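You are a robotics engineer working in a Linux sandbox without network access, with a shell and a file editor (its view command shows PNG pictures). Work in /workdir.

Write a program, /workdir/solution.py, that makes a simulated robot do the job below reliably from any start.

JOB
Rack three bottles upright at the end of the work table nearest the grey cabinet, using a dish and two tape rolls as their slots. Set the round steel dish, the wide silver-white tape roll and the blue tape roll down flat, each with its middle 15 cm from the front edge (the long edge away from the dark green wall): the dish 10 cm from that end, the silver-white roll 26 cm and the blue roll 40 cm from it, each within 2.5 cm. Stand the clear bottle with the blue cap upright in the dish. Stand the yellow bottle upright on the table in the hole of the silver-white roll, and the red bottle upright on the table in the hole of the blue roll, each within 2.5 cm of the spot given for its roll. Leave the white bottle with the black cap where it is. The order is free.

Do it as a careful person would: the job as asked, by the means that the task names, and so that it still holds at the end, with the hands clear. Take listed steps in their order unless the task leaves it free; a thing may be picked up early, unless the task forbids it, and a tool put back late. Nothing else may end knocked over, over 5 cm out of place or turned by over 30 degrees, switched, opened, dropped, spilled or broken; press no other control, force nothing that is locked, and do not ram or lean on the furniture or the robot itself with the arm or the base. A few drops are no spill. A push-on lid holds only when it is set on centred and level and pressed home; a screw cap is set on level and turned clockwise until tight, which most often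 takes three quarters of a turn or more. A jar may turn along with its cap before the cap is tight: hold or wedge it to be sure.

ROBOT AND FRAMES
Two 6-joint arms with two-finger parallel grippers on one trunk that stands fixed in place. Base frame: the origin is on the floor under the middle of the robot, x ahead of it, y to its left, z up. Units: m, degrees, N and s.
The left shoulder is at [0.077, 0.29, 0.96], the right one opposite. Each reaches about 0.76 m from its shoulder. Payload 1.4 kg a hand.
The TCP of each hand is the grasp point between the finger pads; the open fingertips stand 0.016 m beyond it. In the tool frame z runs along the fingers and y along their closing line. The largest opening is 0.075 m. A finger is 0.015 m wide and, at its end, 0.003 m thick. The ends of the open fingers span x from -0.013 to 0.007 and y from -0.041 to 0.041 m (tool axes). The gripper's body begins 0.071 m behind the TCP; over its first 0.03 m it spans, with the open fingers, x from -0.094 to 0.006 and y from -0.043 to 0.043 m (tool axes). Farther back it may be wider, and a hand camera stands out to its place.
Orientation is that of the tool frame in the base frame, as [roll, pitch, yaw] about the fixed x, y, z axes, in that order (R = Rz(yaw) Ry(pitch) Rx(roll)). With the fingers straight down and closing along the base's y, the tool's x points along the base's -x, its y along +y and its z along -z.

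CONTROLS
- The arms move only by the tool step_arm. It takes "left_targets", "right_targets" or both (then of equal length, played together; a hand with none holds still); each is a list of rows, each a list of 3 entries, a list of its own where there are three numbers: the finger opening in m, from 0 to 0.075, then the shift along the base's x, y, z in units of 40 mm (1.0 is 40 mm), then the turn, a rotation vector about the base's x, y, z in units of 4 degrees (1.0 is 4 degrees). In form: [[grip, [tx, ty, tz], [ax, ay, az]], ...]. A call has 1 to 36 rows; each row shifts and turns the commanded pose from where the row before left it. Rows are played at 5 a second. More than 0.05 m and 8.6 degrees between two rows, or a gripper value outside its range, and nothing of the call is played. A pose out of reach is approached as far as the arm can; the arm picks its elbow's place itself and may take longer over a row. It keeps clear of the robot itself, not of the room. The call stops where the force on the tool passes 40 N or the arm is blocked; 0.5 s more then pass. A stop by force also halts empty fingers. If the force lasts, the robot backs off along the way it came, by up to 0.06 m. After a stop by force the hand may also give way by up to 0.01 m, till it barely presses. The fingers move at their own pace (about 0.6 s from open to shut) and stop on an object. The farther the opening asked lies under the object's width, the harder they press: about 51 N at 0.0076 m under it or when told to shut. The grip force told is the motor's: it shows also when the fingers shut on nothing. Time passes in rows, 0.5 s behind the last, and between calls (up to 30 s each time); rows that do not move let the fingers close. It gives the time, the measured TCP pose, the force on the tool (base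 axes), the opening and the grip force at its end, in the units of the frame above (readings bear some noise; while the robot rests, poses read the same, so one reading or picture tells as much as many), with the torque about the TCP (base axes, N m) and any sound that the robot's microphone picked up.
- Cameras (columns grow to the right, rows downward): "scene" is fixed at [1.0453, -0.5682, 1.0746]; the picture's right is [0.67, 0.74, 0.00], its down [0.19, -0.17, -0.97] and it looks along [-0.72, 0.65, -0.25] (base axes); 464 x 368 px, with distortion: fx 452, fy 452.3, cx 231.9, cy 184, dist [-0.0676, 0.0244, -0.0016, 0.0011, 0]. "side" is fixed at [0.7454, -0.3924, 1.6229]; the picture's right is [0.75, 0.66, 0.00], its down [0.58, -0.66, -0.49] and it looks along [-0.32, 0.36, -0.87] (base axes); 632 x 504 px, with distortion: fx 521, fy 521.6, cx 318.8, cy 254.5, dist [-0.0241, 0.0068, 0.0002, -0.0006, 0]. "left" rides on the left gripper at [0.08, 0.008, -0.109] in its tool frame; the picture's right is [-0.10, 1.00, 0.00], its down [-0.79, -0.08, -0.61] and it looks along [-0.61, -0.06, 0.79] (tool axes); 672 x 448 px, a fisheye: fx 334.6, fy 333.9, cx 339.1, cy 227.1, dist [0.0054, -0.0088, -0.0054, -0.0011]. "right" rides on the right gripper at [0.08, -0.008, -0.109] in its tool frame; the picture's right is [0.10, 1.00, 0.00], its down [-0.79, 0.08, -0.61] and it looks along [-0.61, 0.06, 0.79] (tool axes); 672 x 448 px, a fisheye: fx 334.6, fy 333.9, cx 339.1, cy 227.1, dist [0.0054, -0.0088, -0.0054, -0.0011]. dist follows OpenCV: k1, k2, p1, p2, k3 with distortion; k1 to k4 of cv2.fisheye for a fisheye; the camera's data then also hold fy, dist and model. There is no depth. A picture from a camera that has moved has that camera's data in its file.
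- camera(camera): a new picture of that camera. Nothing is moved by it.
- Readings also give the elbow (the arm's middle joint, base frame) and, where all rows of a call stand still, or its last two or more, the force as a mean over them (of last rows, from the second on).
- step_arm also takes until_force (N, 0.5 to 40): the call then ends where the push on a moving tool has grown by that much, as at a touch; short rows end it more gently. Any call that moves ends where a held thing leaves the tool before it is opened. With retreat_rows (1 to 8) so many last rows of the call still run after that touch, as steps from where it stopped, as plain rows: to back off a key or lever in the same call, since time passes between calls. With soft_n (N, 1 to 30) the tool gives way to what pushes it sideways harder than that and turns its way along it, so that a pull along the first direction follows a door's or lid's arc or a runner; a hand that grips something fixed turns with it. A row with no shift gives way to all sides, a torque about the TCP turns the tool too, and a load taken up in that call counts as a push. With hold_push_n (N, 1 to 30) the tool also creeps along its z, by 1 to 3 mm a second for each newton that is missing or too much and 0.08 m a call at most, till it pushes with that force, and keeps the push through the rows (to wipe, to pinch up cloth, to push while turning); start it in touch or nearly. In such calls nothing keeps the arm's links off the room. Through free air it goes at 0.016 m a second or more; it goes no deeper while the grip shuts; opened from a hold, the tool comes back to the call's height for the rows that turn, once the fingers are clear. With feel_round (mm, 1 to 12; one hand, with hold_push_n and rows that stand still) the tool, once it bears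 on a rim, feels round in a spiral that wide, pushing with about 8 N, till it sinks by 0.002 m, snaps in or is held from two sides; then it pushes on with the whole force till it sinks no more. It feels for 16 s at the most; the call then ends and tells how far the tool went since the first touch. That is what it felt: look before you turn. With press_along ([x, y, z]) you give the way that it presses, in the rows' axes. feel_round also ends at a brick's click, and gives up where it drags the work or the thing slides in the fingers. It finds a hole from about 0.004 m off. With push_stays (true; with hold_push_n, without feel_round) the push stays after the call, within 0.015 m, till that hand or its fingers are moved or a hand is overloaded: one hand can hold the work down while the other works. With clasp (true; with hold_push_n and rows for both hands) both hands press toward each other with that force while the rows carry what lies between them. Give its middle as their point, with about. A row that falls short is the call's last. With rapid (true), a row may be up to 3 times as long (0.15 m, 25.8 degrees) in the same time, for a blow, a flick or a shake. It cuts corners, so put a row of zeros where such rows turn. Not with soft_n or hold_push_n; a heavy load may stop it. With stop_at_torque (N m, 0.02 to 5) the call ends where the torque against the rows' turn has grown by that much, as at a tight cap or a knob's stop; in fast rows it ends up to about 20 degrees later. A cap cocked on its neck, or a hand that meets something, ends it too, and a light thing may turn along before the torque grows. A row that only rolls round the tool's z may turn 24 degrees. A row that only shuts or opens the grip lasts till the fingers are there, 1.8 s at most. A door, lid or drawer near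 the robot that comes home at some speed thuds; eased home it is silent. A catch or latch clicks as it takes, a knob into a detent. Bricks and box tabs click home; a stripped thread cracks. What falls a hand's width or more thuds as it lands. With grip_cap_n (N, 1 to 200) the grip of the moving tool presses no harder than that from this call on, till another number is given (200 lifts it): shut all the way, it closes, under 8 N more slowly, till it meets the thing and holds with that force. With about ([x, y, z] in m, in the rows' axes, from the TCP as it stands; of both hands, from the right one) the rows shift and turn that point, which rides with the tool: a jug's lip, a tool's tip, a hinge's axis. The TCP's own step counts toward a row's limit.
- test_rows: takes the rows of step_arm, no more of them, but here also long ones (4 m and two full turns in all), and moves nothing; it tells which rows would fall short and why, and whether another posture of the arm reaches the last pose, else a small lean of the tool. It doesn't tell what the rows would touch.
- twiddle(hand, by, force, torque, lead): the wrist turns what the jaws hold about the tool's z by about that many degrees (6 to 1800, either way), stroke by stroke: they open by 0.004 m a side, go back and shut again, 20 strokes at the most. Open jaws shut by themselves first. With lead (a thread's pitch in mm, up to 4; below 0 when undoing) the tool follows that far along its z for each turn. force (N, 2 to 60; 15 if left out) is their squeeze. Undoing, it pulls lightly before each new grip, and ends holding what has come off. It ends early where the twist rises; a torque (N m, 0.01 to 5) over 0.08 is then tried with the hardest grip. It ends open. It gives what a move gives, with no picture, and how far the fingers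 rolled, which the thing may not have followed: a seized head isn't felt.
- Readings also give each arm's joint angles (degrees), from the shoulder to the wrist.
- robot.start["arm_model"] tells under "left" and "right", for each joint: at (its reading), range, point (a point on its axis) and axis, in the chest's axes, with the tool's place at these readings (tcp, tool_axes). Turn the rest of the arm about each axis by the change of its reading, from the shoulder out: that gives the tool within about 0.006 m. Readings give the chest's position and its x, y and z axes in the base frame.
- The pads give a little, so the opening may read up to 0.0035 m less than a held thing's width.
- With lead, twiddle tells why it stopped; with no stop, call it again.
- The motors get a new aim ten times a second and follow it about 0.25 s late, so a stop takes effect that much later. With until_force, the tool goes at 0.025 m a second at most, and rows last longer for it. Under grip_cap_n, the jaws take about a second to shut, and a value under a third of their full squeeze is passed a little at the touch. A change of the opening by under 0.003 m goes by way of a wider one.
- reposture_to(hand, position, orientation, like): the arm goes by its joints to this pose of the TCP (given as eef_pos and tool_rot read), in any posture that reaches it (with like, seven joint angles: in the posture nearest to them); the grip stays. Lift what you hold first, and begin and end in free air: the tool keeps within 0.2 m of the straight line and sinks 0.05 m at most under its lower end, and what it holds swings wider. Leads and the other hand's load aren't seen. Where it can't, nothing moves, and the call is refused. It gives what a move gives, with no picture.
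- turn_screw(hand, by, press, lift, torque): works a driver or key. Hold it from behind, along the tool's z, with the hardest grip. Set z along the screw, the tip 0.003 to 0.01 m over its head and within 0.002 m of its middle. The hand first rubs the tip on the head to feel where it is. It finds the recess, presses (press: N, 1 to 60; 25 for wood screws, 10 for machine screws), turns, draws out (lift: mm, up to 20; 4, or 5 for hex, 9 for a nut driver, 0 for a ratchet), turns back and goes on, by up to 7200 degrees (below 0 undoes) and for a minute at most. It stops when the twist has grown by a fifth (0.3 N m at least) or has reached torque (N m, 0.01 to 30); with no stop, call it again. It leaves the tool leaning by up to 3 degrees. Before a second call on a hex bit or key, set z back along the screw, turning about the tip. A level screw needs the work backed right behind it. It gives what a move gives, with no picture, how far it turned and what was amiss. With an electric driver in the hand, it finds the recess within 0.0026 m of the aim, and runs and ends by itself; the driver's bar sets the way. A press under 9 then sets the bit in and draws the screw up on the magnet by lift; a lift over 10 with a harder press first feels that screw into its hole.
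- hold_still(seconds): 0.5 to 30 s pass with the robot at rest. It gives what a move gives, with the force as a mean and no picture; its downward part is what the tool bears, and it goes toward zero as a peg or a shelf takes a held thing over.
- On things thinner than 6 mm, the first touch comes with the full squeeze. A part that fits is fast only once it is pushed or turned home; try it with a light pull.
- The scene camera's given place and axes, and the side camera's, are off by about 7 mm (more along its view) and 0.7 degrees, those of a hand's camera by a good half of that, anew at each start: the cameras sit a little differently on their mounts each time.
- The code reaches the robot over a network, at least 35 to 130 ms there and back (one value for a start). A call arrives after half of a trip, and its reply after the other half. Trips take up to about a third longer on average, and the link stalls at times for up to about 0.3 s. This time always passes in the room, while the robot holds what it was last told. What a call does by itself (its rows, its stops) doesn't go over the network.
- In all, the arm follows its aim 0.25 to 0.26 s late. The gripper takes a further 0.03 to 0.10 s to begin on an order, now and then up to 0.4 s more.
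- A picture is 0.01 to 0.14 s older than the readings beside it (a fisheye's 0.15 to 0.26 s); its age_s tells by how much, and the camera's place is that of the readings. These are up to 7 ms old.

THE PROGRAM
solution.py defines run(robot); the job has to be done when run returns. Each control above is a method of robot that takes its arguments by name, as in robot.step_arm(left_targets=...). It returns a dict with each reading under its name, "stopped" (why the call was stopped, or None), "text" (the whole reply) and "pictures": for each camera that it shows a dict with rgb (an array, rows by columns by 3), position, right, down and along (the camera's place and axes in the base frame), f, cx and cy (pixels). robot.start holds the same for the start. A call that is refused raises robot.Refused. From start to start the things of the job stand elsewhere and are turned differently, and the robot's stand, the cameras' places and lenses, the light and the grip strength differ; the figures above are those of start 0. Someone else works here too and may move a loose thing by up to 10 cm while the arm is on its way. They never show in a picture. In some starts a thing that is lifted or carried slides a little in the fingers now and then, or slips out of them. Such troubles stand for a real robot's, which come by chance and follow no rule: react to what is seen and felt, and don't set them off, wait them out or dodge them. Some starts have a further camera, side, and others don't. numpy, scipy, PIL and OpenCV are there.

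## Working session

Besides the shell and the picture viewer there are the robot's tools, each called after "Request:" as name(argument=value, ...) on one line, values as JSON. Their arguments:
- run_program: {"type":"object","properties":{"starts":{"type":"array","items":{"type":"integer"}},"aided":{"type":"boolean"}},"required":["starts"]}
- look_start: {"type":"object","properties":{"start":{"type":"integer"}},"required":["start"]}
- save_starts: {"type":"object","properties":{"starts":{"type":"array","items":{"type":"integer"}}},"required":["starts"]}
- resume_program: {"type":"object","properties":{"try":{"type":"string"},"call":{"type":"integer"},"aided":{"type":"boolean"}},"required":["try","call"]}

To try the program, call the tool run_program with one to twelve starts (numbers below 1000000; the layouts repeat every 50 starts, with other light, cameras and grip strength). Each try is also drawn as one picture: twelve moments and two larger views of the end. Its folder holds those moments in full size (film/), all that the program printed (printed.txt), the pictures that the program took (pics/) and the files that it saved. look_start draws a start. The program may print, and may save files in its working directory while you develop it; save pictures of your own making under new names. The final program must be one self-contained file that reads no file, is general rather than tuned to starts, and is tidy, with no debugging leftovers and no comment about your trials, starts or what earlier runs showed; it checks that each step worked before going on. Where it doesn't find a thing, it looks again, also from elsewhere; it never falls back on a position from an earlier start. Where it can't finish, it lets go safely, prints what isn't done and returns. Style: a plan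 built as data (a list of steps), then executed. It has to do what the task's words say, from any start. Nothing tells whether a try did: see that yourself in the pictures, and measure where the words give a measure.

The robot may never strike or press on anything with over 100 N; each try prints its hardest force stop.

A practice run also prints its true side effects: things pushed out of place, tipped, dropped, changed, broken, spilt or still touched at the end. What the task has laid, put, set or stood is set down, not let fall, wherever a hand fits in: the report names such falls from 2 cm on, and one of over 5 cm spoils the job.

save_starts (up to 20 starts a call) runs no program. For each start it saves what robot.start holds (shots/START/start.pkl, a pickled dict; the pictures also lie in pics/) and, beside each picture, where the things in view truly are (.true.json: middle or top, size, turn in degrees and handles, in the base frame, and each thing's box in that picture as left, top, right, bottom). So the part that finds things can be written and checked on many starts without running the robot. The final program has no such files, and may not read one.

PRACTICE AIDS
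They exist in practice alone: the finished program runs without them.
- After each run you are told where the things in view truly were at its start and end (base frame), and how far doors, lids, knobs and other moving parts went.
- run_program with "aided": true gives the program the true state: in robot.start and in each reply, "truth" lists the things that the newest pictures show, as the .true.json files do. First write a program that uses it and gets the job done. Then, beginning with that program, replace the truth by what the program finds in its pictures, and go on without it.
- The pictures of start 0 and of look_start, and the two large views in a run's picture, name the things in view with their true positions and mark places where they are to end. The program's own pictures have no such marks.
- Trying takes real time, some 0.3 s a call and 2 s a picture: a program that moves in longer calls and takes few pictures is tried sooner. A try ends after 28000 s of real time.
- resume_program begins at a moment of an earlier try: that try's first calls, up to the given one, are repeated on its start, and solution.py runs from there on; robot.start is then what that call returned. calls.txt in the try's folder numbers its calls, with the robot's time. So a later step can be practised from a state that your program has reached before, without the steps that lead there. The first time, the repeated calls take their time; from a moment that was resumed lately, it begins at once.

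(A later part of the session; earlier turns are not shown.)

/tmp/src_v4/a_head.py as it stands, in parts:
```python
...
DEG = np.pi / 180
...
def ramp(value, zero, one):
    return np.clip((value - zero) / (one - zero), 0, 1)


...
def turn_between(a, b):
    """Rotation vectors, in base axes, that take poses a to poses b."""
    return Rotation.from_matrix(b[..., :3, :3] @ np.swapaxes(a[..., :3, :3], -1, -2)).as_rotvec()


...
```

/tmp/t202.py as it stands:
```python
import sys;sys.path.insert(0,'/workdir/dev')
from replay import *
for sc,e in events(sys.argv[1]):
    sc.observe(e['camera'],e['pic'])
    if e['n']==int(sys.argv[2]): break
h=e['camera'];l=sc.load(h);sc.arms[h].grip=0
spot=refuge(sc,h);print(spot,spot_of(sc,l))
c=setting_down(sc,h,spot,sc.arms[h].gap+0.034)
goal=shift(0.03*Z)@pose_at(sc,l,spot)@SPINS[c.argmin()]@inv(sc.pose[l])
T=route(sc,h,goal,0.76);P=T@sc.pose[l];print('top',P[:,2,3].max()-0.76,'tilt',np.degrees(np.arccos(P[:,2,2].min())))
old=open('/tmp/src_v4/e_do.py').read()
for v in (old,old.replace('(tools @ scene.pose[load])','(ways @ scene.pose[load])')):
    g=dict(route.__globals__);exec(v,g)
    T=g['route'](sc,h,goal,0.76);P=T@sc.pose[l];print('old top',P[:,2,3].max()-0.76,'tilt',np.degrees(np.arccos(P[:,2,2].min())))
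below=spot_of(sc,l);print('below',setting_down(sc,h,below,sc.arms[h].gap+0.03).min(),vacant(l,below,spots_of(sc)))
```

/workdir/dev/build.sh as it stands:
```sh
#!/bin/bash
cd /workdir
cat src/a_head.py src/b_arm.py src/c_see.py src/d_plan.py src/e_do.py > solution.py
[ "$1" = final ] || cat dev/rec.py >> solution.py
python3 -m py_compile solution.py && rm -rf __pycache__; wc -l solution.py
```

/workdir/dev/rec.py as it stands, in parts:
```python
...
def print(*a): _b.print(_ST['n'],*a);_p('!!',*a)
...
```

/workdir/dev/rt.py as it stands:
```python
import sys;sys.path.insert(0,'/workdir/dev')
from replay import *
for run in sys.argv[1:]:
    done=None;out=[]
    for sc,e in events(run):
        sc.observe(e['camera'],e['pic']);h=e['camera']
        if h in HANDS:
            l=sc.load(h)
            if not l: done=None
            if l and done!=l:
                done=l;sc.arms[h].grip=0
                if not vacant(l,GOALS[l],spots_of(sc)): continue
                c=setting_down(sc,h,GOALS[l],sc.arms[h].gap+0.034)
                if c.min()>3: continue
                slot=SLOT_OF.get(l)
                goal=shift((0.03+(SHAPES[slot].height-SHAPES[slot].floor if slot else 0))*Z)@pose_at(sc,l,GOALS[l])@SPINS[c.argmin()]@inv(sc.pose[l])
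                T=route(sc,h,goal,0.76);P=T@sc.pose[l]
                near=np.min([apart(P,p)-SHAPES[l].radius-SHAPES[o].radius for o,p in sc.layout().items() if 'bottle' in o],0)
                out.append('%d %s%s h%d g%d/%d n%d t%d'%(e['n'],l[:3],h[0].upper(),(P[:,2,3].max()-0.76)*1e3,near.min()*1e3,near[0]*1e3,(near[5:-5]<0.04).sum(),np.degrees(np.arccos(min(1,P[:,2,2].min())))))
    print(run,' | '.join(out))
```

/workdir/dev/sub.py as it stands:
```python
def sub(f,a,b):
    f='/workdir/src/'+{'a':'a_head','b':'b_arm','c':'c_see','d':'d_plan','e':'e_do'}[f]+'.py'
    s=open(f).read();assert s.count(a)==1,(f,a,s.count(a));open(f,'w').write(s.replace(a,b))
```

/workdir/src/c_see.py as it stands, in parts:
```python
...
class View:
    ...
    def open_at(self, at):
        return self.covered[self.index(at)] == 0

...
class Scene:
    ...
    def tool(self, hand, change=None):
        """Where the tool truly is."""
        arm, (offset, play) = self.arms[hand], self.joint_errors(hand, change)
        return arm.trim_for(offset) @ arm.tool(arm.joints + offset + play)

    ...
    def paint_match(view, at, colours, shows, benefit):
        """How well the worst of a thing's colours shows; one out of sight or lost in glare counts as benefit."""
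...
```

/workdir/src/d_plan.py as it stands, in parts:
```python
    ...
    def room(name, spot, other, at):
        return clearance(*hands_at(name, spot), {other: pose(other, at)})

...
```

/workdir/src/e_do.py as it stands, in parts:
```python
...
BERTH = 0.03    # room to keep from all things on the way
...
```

```bash
cd /workdir/dev; export OMP_NUM_THREADS=1 OPENBLAS_NUM_THREADS=1; cat >> /tmp/t202.py <<'E'
print('turn',turn_between(sc.tool(h),goal)/DEG,np.round(c,2).tolist())
E
python3 /tmp/t202.py 017_start50 81; cat zoom.py; python3 zoom.py 019_start224 "[(0,'blu'),(25,'blu'),(43,'blu')]"; cd ..; grep -h 'LOOK scene' runs/01[789]_*/trace.txt | grep -o '[a-z]\{3\} \(0.[5-9]\|1.0\)/0.[0-3][0-9]' | cut -c1-3 | sort | uniq -c; grep -c 'LOOK scene.*[a-z]\{3\} \(0.[5-9]\|1.0\)/0.[0-3][0-9]' runs/01[789]_*/trace.txt | grep -v ':0'
```

```text
Spot(from_front=np.float64(0.041786492487494054), from_end=np.float64(0.6442773763812601), sprawl=0) Spot(from_front=np.float64(0.06178649248749406), from_end=np.float64(0.6442773763812601), sprawl=0)
top 0.1268815659157101 tilt 8.000027080279205
old top 0.1268815659157101 tilt 8.000027080279205
old top 0.1268815659157101 tilt 8.000027080279205
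below 0.47936870508526497 False
turn [-0.3 -0.1 -0.6] [0.0, 2.21, 7.23, 11.16, 15.05, 18.88, 22.63, 26.29, 29.86, 30.02, inf, inf, 30.65, 31.41, inf, inf, inf, inf, inf, inf, inf, 2.98, 0.4, 0.06]
import sys;sys.path.insert(0,'/workdir/dev')
from replay import *
want=eval(sys.argv[2]);ims=[]
for sc,e in events(sys.argv[1]):
    if e['n']>max(n for n,_ in want): break
    sc.observe(e['camera'],e['pic'])
    for n,name in want:
        if n==e['n']:
            name=[k for k in SHAPES if k.startswith(name)][0]
            v=View(e['camera'],e['pic']);sc.cover_robot(v);P,D,S,C,_=sc.drawing(v,name,None);at,nn=v.strokes(P,D);d,w=v.snap(at,nn,1)
            c=(at.min(0)+at.max(0))/2;k=400/(np.ptp(at,axis=0).max()+16)
            im=cv2.warpAffine(np.array(e['pic']['rgb']),np.array([[k,0,200-k*c[0]],[0,k,200-k*c[1]]]),(400,400),flags=cv2.INTER_CUBIC)
            for p,x,y in zip(at,d,w): cv2.circle(im,tuple(np.rint((p-c)*k+200).astype(int).tolist()),2,(0,0,255) if y<.3 else (0,200,0) if abs(x)<1.2 else (255,0,255),-1)
            cv2.putText(im,'%d %.2f'%(n,sc.sightings[name].match),(5,15),0,0.5,(0,0,0),1)
            ims.append(im)
mont(ims,4,'/tmp/m.png')
     10 blu
      2 cle
      2 yel
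runs/018_start201/trace.txt:1
runs/019_start221/trace.txt:3
runs/019_start224/trace.txt:10Traceback (most recent call last):
  File "/workdir/dev/zoom.py", line 10, in <module>
    v=View(e['camera'],e['pic']);sc.cover_robot(v);P,D,S,C,_=sc.drawing(v,name,None);at,nn=v.strokes(P,D);d,w=v.snap(at,nn,1)
                                                             ~~~~~~~~~~^^^^^^^^^^^^^
  File "<string>", line 676, in drawing
KeyError: 'blue roll'
```

```bash
cd /workdir/dev; export OMP_NUM_THREADS=1 OPENBLAS_NUM_THREADS=1; head -12 ../runs/019_start224/trace.txt | cut -c1-220; python3 zoom.py 019_start224 "[(25,'blu'),(43,'blu'),(44,'blu')]"
```

```text
    0 LOOK scene 3.1s blu MISSING | yel 1.0/0.77 | red 0.9/0.75 | cle 1.0/0.88 | whi 0.9/0.74 | sil 0.9/0.53 | dis 1.0/0.79 | tab 0.00
    0 LOOK side 1.7s blu 1.0/0.95 | yel 0.9/0.76 | red 0.9/0.80 | cle 0.9/0.95 | whi 0.9/0.92 | sil 1.0/0.97 | dis 1.0/1.00 | tab 0.00
    0 LOOK left 1.2s blu 0.8/0.79 e=-1,0,0 | yel 0.9/0.88 e=0,0,0 | red 0.7/0.73 e=0,-1,0 | cle 0.6/1.00 e=-1,0,0 | sil 0.8/0.99 e=-1,0,0 | dis 0.2/0.55 e=-1,-1,0 | tab 0.93
    0 LOOK right 1.3s blu 0.3/0.97 e=-1,1,0 | yel 0.6/0.89 e=-1,0,0 | red 0.9/0.85 e=-1,1,0 | cle 0.9/0.97 e=-1,0,0 | whi 1.0/0.80 e=-1,1,0 | sil 0.8/0.98 e=0,1,0 | dis 0.6/0.84 e=-1,0,0 | tab 0.93
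    1 t= 12.1 r n=19 d=[ -61.8 -388.9   44.9] p=[ 243.  -514.  1020.4] g=75.0/75.0 gf=0 F=[-1.6  3.2 -2.6] 
        err [-0.3 -0.3 -1.1] top 45
    2 t= 15.2 l n=11 d=[  4.8 134.1  48.3] p=[ 310.9  268.1 1022.4] g=75.0/75.0 gf=0 F=[ 2.2 -1.1  1.3] 
        err [-0.4 -0.1 -0.9] top 45
    3 LOOK scene 1.0s blu 0.9/0.32 e=-1,1,0 | yel 0.8/0.77 e=0,0,0 | red 0.9/0.76 e=0,0,0 | cle 1.0/0.86 e=-1,0,0 | whi 0.9/0.81 e=-1,1,0 | sil 0.8/0.97 e=0,1,0 | dis 1.0/0.84 e=-1,0,0 | tab 0.93
    4 LOOK side 0.4s blu 1.0/0.96 e=-1,2,0 | yel 0.9/0.83 e=0,2,0 | red 0.9/0.84 e=0,2,0 | cle 0.9/0.96 e=-1,2,0 | whi 0.9/0.93 e=-1,2,0 | sil 1.0/0.98 e=-1,2,0 | dis 1.0/1.00 e=-1,2,0 | tab 1.00
    5 LOOK left 0.5s blu 0.8/0.83 e=-1,1,0 | yel 0.8/0.75 e=0,1,0 | red 0.7/0.70 e=0,1,0 | cle 1.0/0.88 e=0,1,0 | whi 0.2/0.95 e=-1,2,0 | sil 0.5/1.00 e=-1,2,0 | dis 0.6/0.78 e=-1,1,0 | tab 0.93
STEP dish left (0.15, 0.1) p36 y-45 o36
```

View /tmp/m.png

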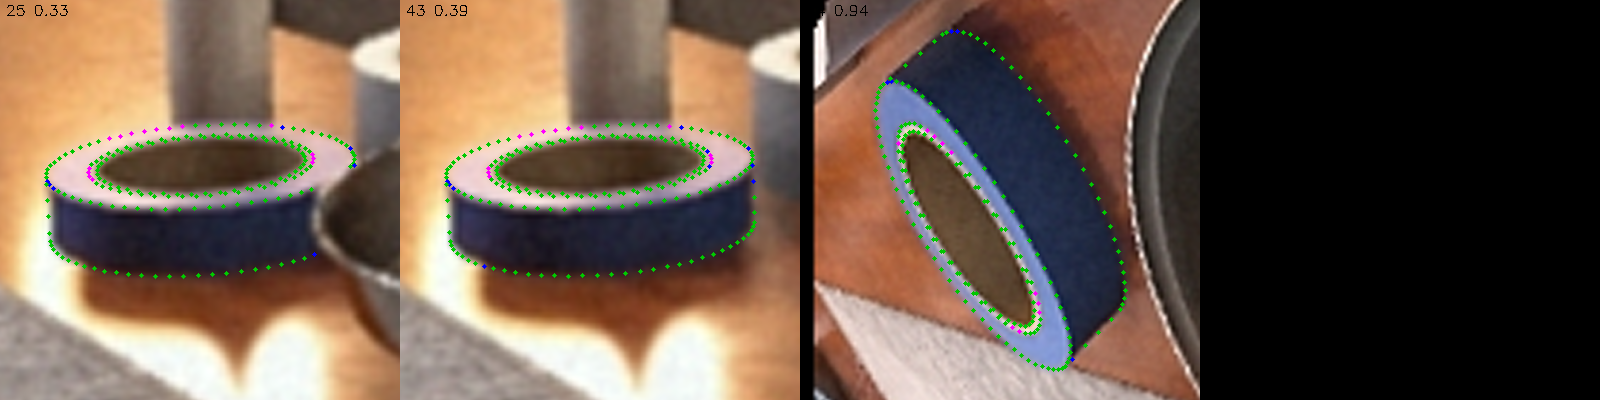

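```bash
cd /workdir/dev; export OMP_NUM_THREADS=1 OPENBLAS_NUM_THREADS=1; python3 - <<'E'
from sub import sub
sub('c','''        paint = self.paint_match(view, at, colours, view.open_at(at), 1.0)
''','''        paint = max(self.paint_match(view, at, colours, view.open_at(at), 1.0), 0.3)
''')
sub('e','''    lack = np.maximum(np.minimum(wanted, BERTH) - room, 0)
    best = (costs + 30 * lack.mean(-1) + 30 * lack.max(-1) + 20 * ramp(room[:, 5:-5].min(-1), 0.012, -0.03)).argmin()
    if room[best, 5:-5].min() < min(0.003, room[best, 0]):
''','''    lack, squeeze = (np.maximum(np.minimum(wanted, berth) - room, 0) for berth in (BERTH, 0.012))
    best = (costs + 30 * lack.mean(-1) + 30 * lack.max(-1) + 500 * squeeze.max(-1)).argmin()
    if room[best].min() < min(0.006, room[best, 0], room[best, -1]) - 0.003:
''')
E
python3 /tmp/t202.py 017_start50 81; cd ..; (python3 dev/rt.py 017_start28 018_start207 > /tmp/f1.txt 2>&1 &); python3 dev/rt.py 019_start220 017_start50; sleep 25; cat /tmp/f1.txt
```

```text
Spot(from_front=np.float64(0.041786492487494054), from_end=np.float64(0.6442773763812601), sprawl=0) Spot(from_front=np.float64(0.06178649248749406), from_end=np.float64(0.6442773763812601), sprawl=0)
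top 0.030000856218334815 tilt 0.35533378494770346
old top 0.1268815659157101 tilt 8.000027080279205
old top 0.1268815659157101 tilt 8.000027080279205
below 0.47936870508526497 False
turn [-0.3 -0.1 -0.6] [0.0, 2.21, 7.23, 11.16, 15.05, 18.88, 22.63, 26.29, 29.86, 30.02, inf, inf, 30.65, 31.41, inf, inf, inf, inf, inf, inf, inf, 2.98, 0.4, 0.06]
019_start220 17 disL h63 g42/42 n0 t1 | 42 cleL h75 g53/53 n0 t1 | 70 silL h121 g21/25 n4 t7 | 116 silL h69 g64/89 n0 t13 | 141 yelL h79 g100/135 n0 t0
017_start50 16 disL h92 g27/27 n1 t8 | 42 cleL h76 g100/100 n0 t1 | 80 silL h157 g5/5 n5 t23 | 113 silL h56 g48/48 n0 t0 | 139 yelL h79 g103/110 n0 t1 | 162 bluR h76 g61/63 n0 t1 | 188 redL h70 g97/219 n0 t1
017_start28 17 disL h71 g26/26 n2 t1 | 42 cleL h75 g117/117 n0 t2 | 80 silL h168 g2/5 n5 t15 | 106 yelL h85 g54/54 n0 t0 | 156 redL h71 g94/206 n0 t1
018_start207 19 disL h71 g24/24 n2 t2 | 46 cleL h86 g49/52 n0 t8 | 77 cleL h78 g59/59 n0 t2 | 94 bluR h115 g35/58 n2 t6 | 120 redL h65 g67/130 n0 t0 | 145 cleL h102 g173/173 n0 t81 | 172 disL h30 g182/182 n0 t1 | 242 cleL h88 g37/46 n1 t22 | 307 silL h177 g-59/72 n20 t8 | 332 yelL h80 g42/84 n0 t1
```

```bash
cd /workdir/dev; export OMP_NUM_THREADS=1 OPENBLAS_NUM_THREADS=1; python3 - <<'E'
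from sub import sub
sub('e','''    if room[best].min() < min(0.006, room[best, 0], room[best, -1]) - 0.003:
''','''    if squeeze[best, 5:-5].max() > 0.011:
''')
E
cd ..; (python3 dev/fake.py "range(0,18)" > /tmp/f1.txt 2>&1 &) ; python3 dev/fake.py "range(18,36)" 2>&1 | grep -v racked | sed 's/ t[01] / /g; s/ n0//g'; sleep 15; grep -v racked /tmp/f1.txt | sed 's/ t[01] / /g; s/ n0//g'
```

```text
18 sl -0.8 disL h74 g36 n1 t8 | cleL h75 g169 | silL h156 g17 n11 t9 | yelL h93 g57 | bluR h110 g61 | redL h67 g90 t0
19 sl 2.2 disL h88 g21 n7 | cleL h75 g133 | silL h132 g21 n7 t9 | yelL h92 g96 | bluR h55 g63 | redR h60 g97 t1
20 sl 0.2 disL h56 g46 | cleL h74 g47 | silL h130 g20 n6 | yelL h91 g112 | bluR h70 g66 | redL h67 g97 t0
21 sl 0.4 disL h117 g24 n9 t8 | cleL h76 g71 | silL h110 g38 n1 | yelL h95 g43 | bluR h70 g66 | redL h66 g101 t0
22 sl 1.5 disL h29 g38 n2 | cleL h75 g61 | silR h70 g52 | silL h35 g63 | yelL h95 g81 t3 | bluR h70 g68 | redL h67 g103 t0
23 sl 0.8 disL h55 g37 n1 | cleL h74 g168 | silR h70 g45 | yelL h93 g28 n4 | bluR h70 g65 | redR h59 g96 t1
24 sl 1.4 disL h69 g31 n1 | cleL h75 g25 n2 | silR h110 g53 | yelL h96 g19 n3 | bluR h70 g63 | redL h67 g99 t0
25 sl 1.2 disL h70 g42 | cleL h74 g126 | silR h70 g58 | yelL h93 g58 | bluR h35 g58 | redR h57 g90 t1
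26 sl 0.7 disL h55 g46 | cleL h73 g51 | silL h87 g52 | yelL h95 g37 n1 | bluR h55 g68 | redL h57 g105 t1
27 sl 1.0 silR h130 g26 n6 t8 | silL h90 g25 n18 | yelL h87 g58 t8 | disL h90 g45 | bluR h70 g63 | cleL h93 g43 | redL h63 g97 t1
28 sl 0.7 disL h55 g31 n1 | cleL h75 g105 | silR h110 g30 n5 | yelL h97 g50 | bluR h70 g62 | redR h57 g91 t1
29 sl 1.4 disL h55 g55 | cleL h75 g156 | silR h55 g25 n4 | yelL h94 g65 | bluR h70 g50 | redR h60 g91 t1
30 sl 1.3 disL h111 g67 | cleL h74 g29 n2 | silR h91 g35 n3 t2 | yelL h94 g106 | bluR h34 g63 | redR h57 g98 t1
31 sl 1.1 disL h70 g42 | cleL h74 g63 | silR h70 g59 | yelL h95 g42 | bluR h34 g63 | redR h58 g97 t1
32 sl 1.8 disL h55 g44 | cleL h73 g61 | silR h69 g48 | yelL h95 g62 | bluR h32 g64 | redL h67 g99 t0
33 sl 1.3 disL h70 g51 | cleL h74 g75 | silR h110 g36 n2 | yelL h92 g98 | bluR h33 g64 | redL h59 g103 t1
34 sl 0.3 disL h70 g49 | cleL h75 g125 | silR h70 g41 | yelL h92 g95 | bluR h55 g62 | redR h56 g91 t1
35 sl 0.6 disL h91 g34 n1 | cleL h91 g52 | silL h113 g50 t9 | yelL h92 g59 | bluR h90 g57 | redL h59 g90 t1
0 sl -0.4 disL h111 g32 n1 | cleL h76 g97 | silR h91 g37 n3 t3 | silL h35 g54 | yelL h88 g106 | bluR h68 g64 | redL h67 g99 t0
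1 sl 0.4 disL h56 g68 | cleL h75 g38 n1 | silR h115 g32 n4 t7 | yelL h92 g115 | bluR h33 g62 | redL h59 g101 t0
2 sl 2.0 disL h69 g63 | cleL h74 g24 n2 | silL h110 g33 n4 | yelL h92 g111 | bluR h70 g65 | redL h67 g99 t0
3 sl 1.3 disL h55 g58 | cleL h73 g112 | silR h90 g33 n5 | yelL h87 g88 | bluR h35 g69 | redR h57 g107 t1
4 sl 0.4 disL h55 g24 n7 | cleL h74 g108 | silR h110 g42 | yelL h87 g101 | bluR h70 g59 | redR h59 g90 t1
5 sl 0.4 disL h91 g40 | cleL h75 g37 n1 | silR h115 g20 n6 t8 | yelL h92 g116 | bluR h70 g61 | redR h56 g90 t1
6 sl 0.4 disL h70 g37 n1 | cleL h74 g168 | silL h130 g31 n4 | yelL h93 g58 | bluR h70 g65 | redL h64 g98 t0
7 sl 1.1 disL h71 g29 n1 | cleL h75 g47 | silL h131 g23 n14 t9 | yelL h92 g112 | bluR h110 g63 t2 | redL h67 g101 t0
8 sl -0.8 disL h55 g27 n2 | cleL h73 g34 n2 | silL h108 g31 n3 t8 | yelL h95 g52 | bluR h55 g65 | redL h61 g100 t1
9 sl 0.4 disL h55 g43 | cleL h74 g52 | silR h110 g25 n2 t8 | yelL h92 g86 | bluR h55 g68 | redL h67 g100 t0
10 sl 2.2 disL h70 g52 | cleL h75 g85 | silR h110 g30 n4 | yelL h93 g105 | bluR h55 g66 | redL h67 g95 t0
11 sl 1.5 disR h33 g17 n12 | disL h67 g19 n3 | cleL h76 g54 | silL h110 g46 | yelL h96 g34 n1 | bluR h55 g66 | redL h61 g99 t1
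12 sl 1.1 disL h70 g43 | cleL h74 g126 | silR h89 g59 t7 | yelL h95 g51 | bluR h55 g66 | redL h67 g96 t0
13 sl 1.3 disL h70 g38 n1 | cleL h75 g174 | silR h70 g39 n1 | yelL h87 g30 n1 | bluR h42 g66 | redR h59 g110 t1
14 sl 1.7 disL h70 g47 | cleL h74 g59 | silL h92 g41 t9 | yelL h95 g43 | bluR h90 g67 | redL h67 g101 t0
15 sl 0.4 disL h91 g59 | cleL h76 g39 n1 | silR h130 g56 t8 | yelL h92 g78 | bluR h55 g67 | redL h59 g98 t1
16 sl 1.3 disL h55 g58 | cleL h75 g160 | silR h70 g32 n3 | silL h36 g67 | yelL h97 g28 n2 | bluR h34 g53 | redL h68 g105 t8
17 sl 1.2 disL h70 g54 | cleL h76 g46 | silR h70 g29 n3 | silL h35 g73 | yelL h96 g59 | bluR h68 g65 | redL h58 g96 t0
```

```bash
cd /workdir; export OMP_NUM_THREADS=1 OPENBLAS_NUM_THREADS=1; cat dev/p4.py; dev/build.sh; (timeout 1500 python3 dev/p4.py scene,left,right ALL > /tmp/p4a.txt 2>&1 &) ; timeout 560 python3 dev/p4.py scene,left,right NEW 2>&1 | tail -12 | cut -c1-250
```

```text
# start-picture check, prints only what is remarkable
import sys,time;sys.path.insert(0,'/workdir/dev')
from mont import *
exec(''.join(open('/workdir/src/'+f).read() for f in('a_head.py','b_arm.py','c_see.py')))
exec(open('/workdir/dev/dbg.py').read())
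np.set_printoptions(suppress=True,linewidth=250,precision=1)
NEW=[*range(50,86),*range(100,136),*range(150,158)];ALL=[*range(36)]+NEW
cams=sys.argv[1].split(',');starts=eval(sys.argv[2]);TE=[];V=[];OF=[]
for s in starts:
    S,T=load(s);th,tb=truthmap(T);t=time.time();odd=[]
    arms={h:Arm(h,S) for h in HANDS};sc=Scene(arms,S['pictures'])
    for c in cams:
        sc.observe(c,S['pictures'][c])
        m=merit(sc.sightings.values())
        if sc.missing and c=='right': odd.append('%s miss %s'%(c,[n[:3] for n in sc.missing]))
        if m<0.68: odd.append('%s merit %.2f'%(c,m))
        w=[n[:3] for n in sc.known() if norm(sc.pose[n][:2,3]-th[n][:2])>0.07]
        if w: odd.append('%s wrong %s'%(c,w))
    E=np.array([sc.pose[n][:2,3]-th[n][:2] for n in sc.known()]);m=np.median(E,0) if len(E) else np.zeros(2)
    if len(E) and (norm(E-m,axis=1).max()>0.005 or norm(m)>0.008): odd.append('err %s %s'%(m*1e3,norm(E-m,axis=1)*1e3))
    if 'table' not in sc.pose: odd.append('no table')
    else:
        te=(sc.pose['table'][:2,3]-tb-m)*1e3;TE.append(te)
        if norm(te)>7: odd.append('table %s'%te)
    V.append(sc.table_votes)
    if len(sc.calibrated)<2: odd.append('cal %s'%sc.calibrated)
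    for h in HANDS:
        o=sc.error[h,'offset']/DEG;OF.append(o)
        if abs(o).max()>12: odd.append('%s off %s'%(h,o[3:]))
    if odd: print(s,'; '.join(odd),flush=True)
print(np.bincount(V),'table bias',np.median(TE,0),np.std(TE,0),'offsets',np.std(OF,0))
1679 solution.py
64 cal {'left'}
106 right miss ['yel']
[ 0 80] table bias [ 0.7 -0.3] [1.7 1.2] offsets [0.1 0.1 0.1 2.3 1.1 2. ]
```

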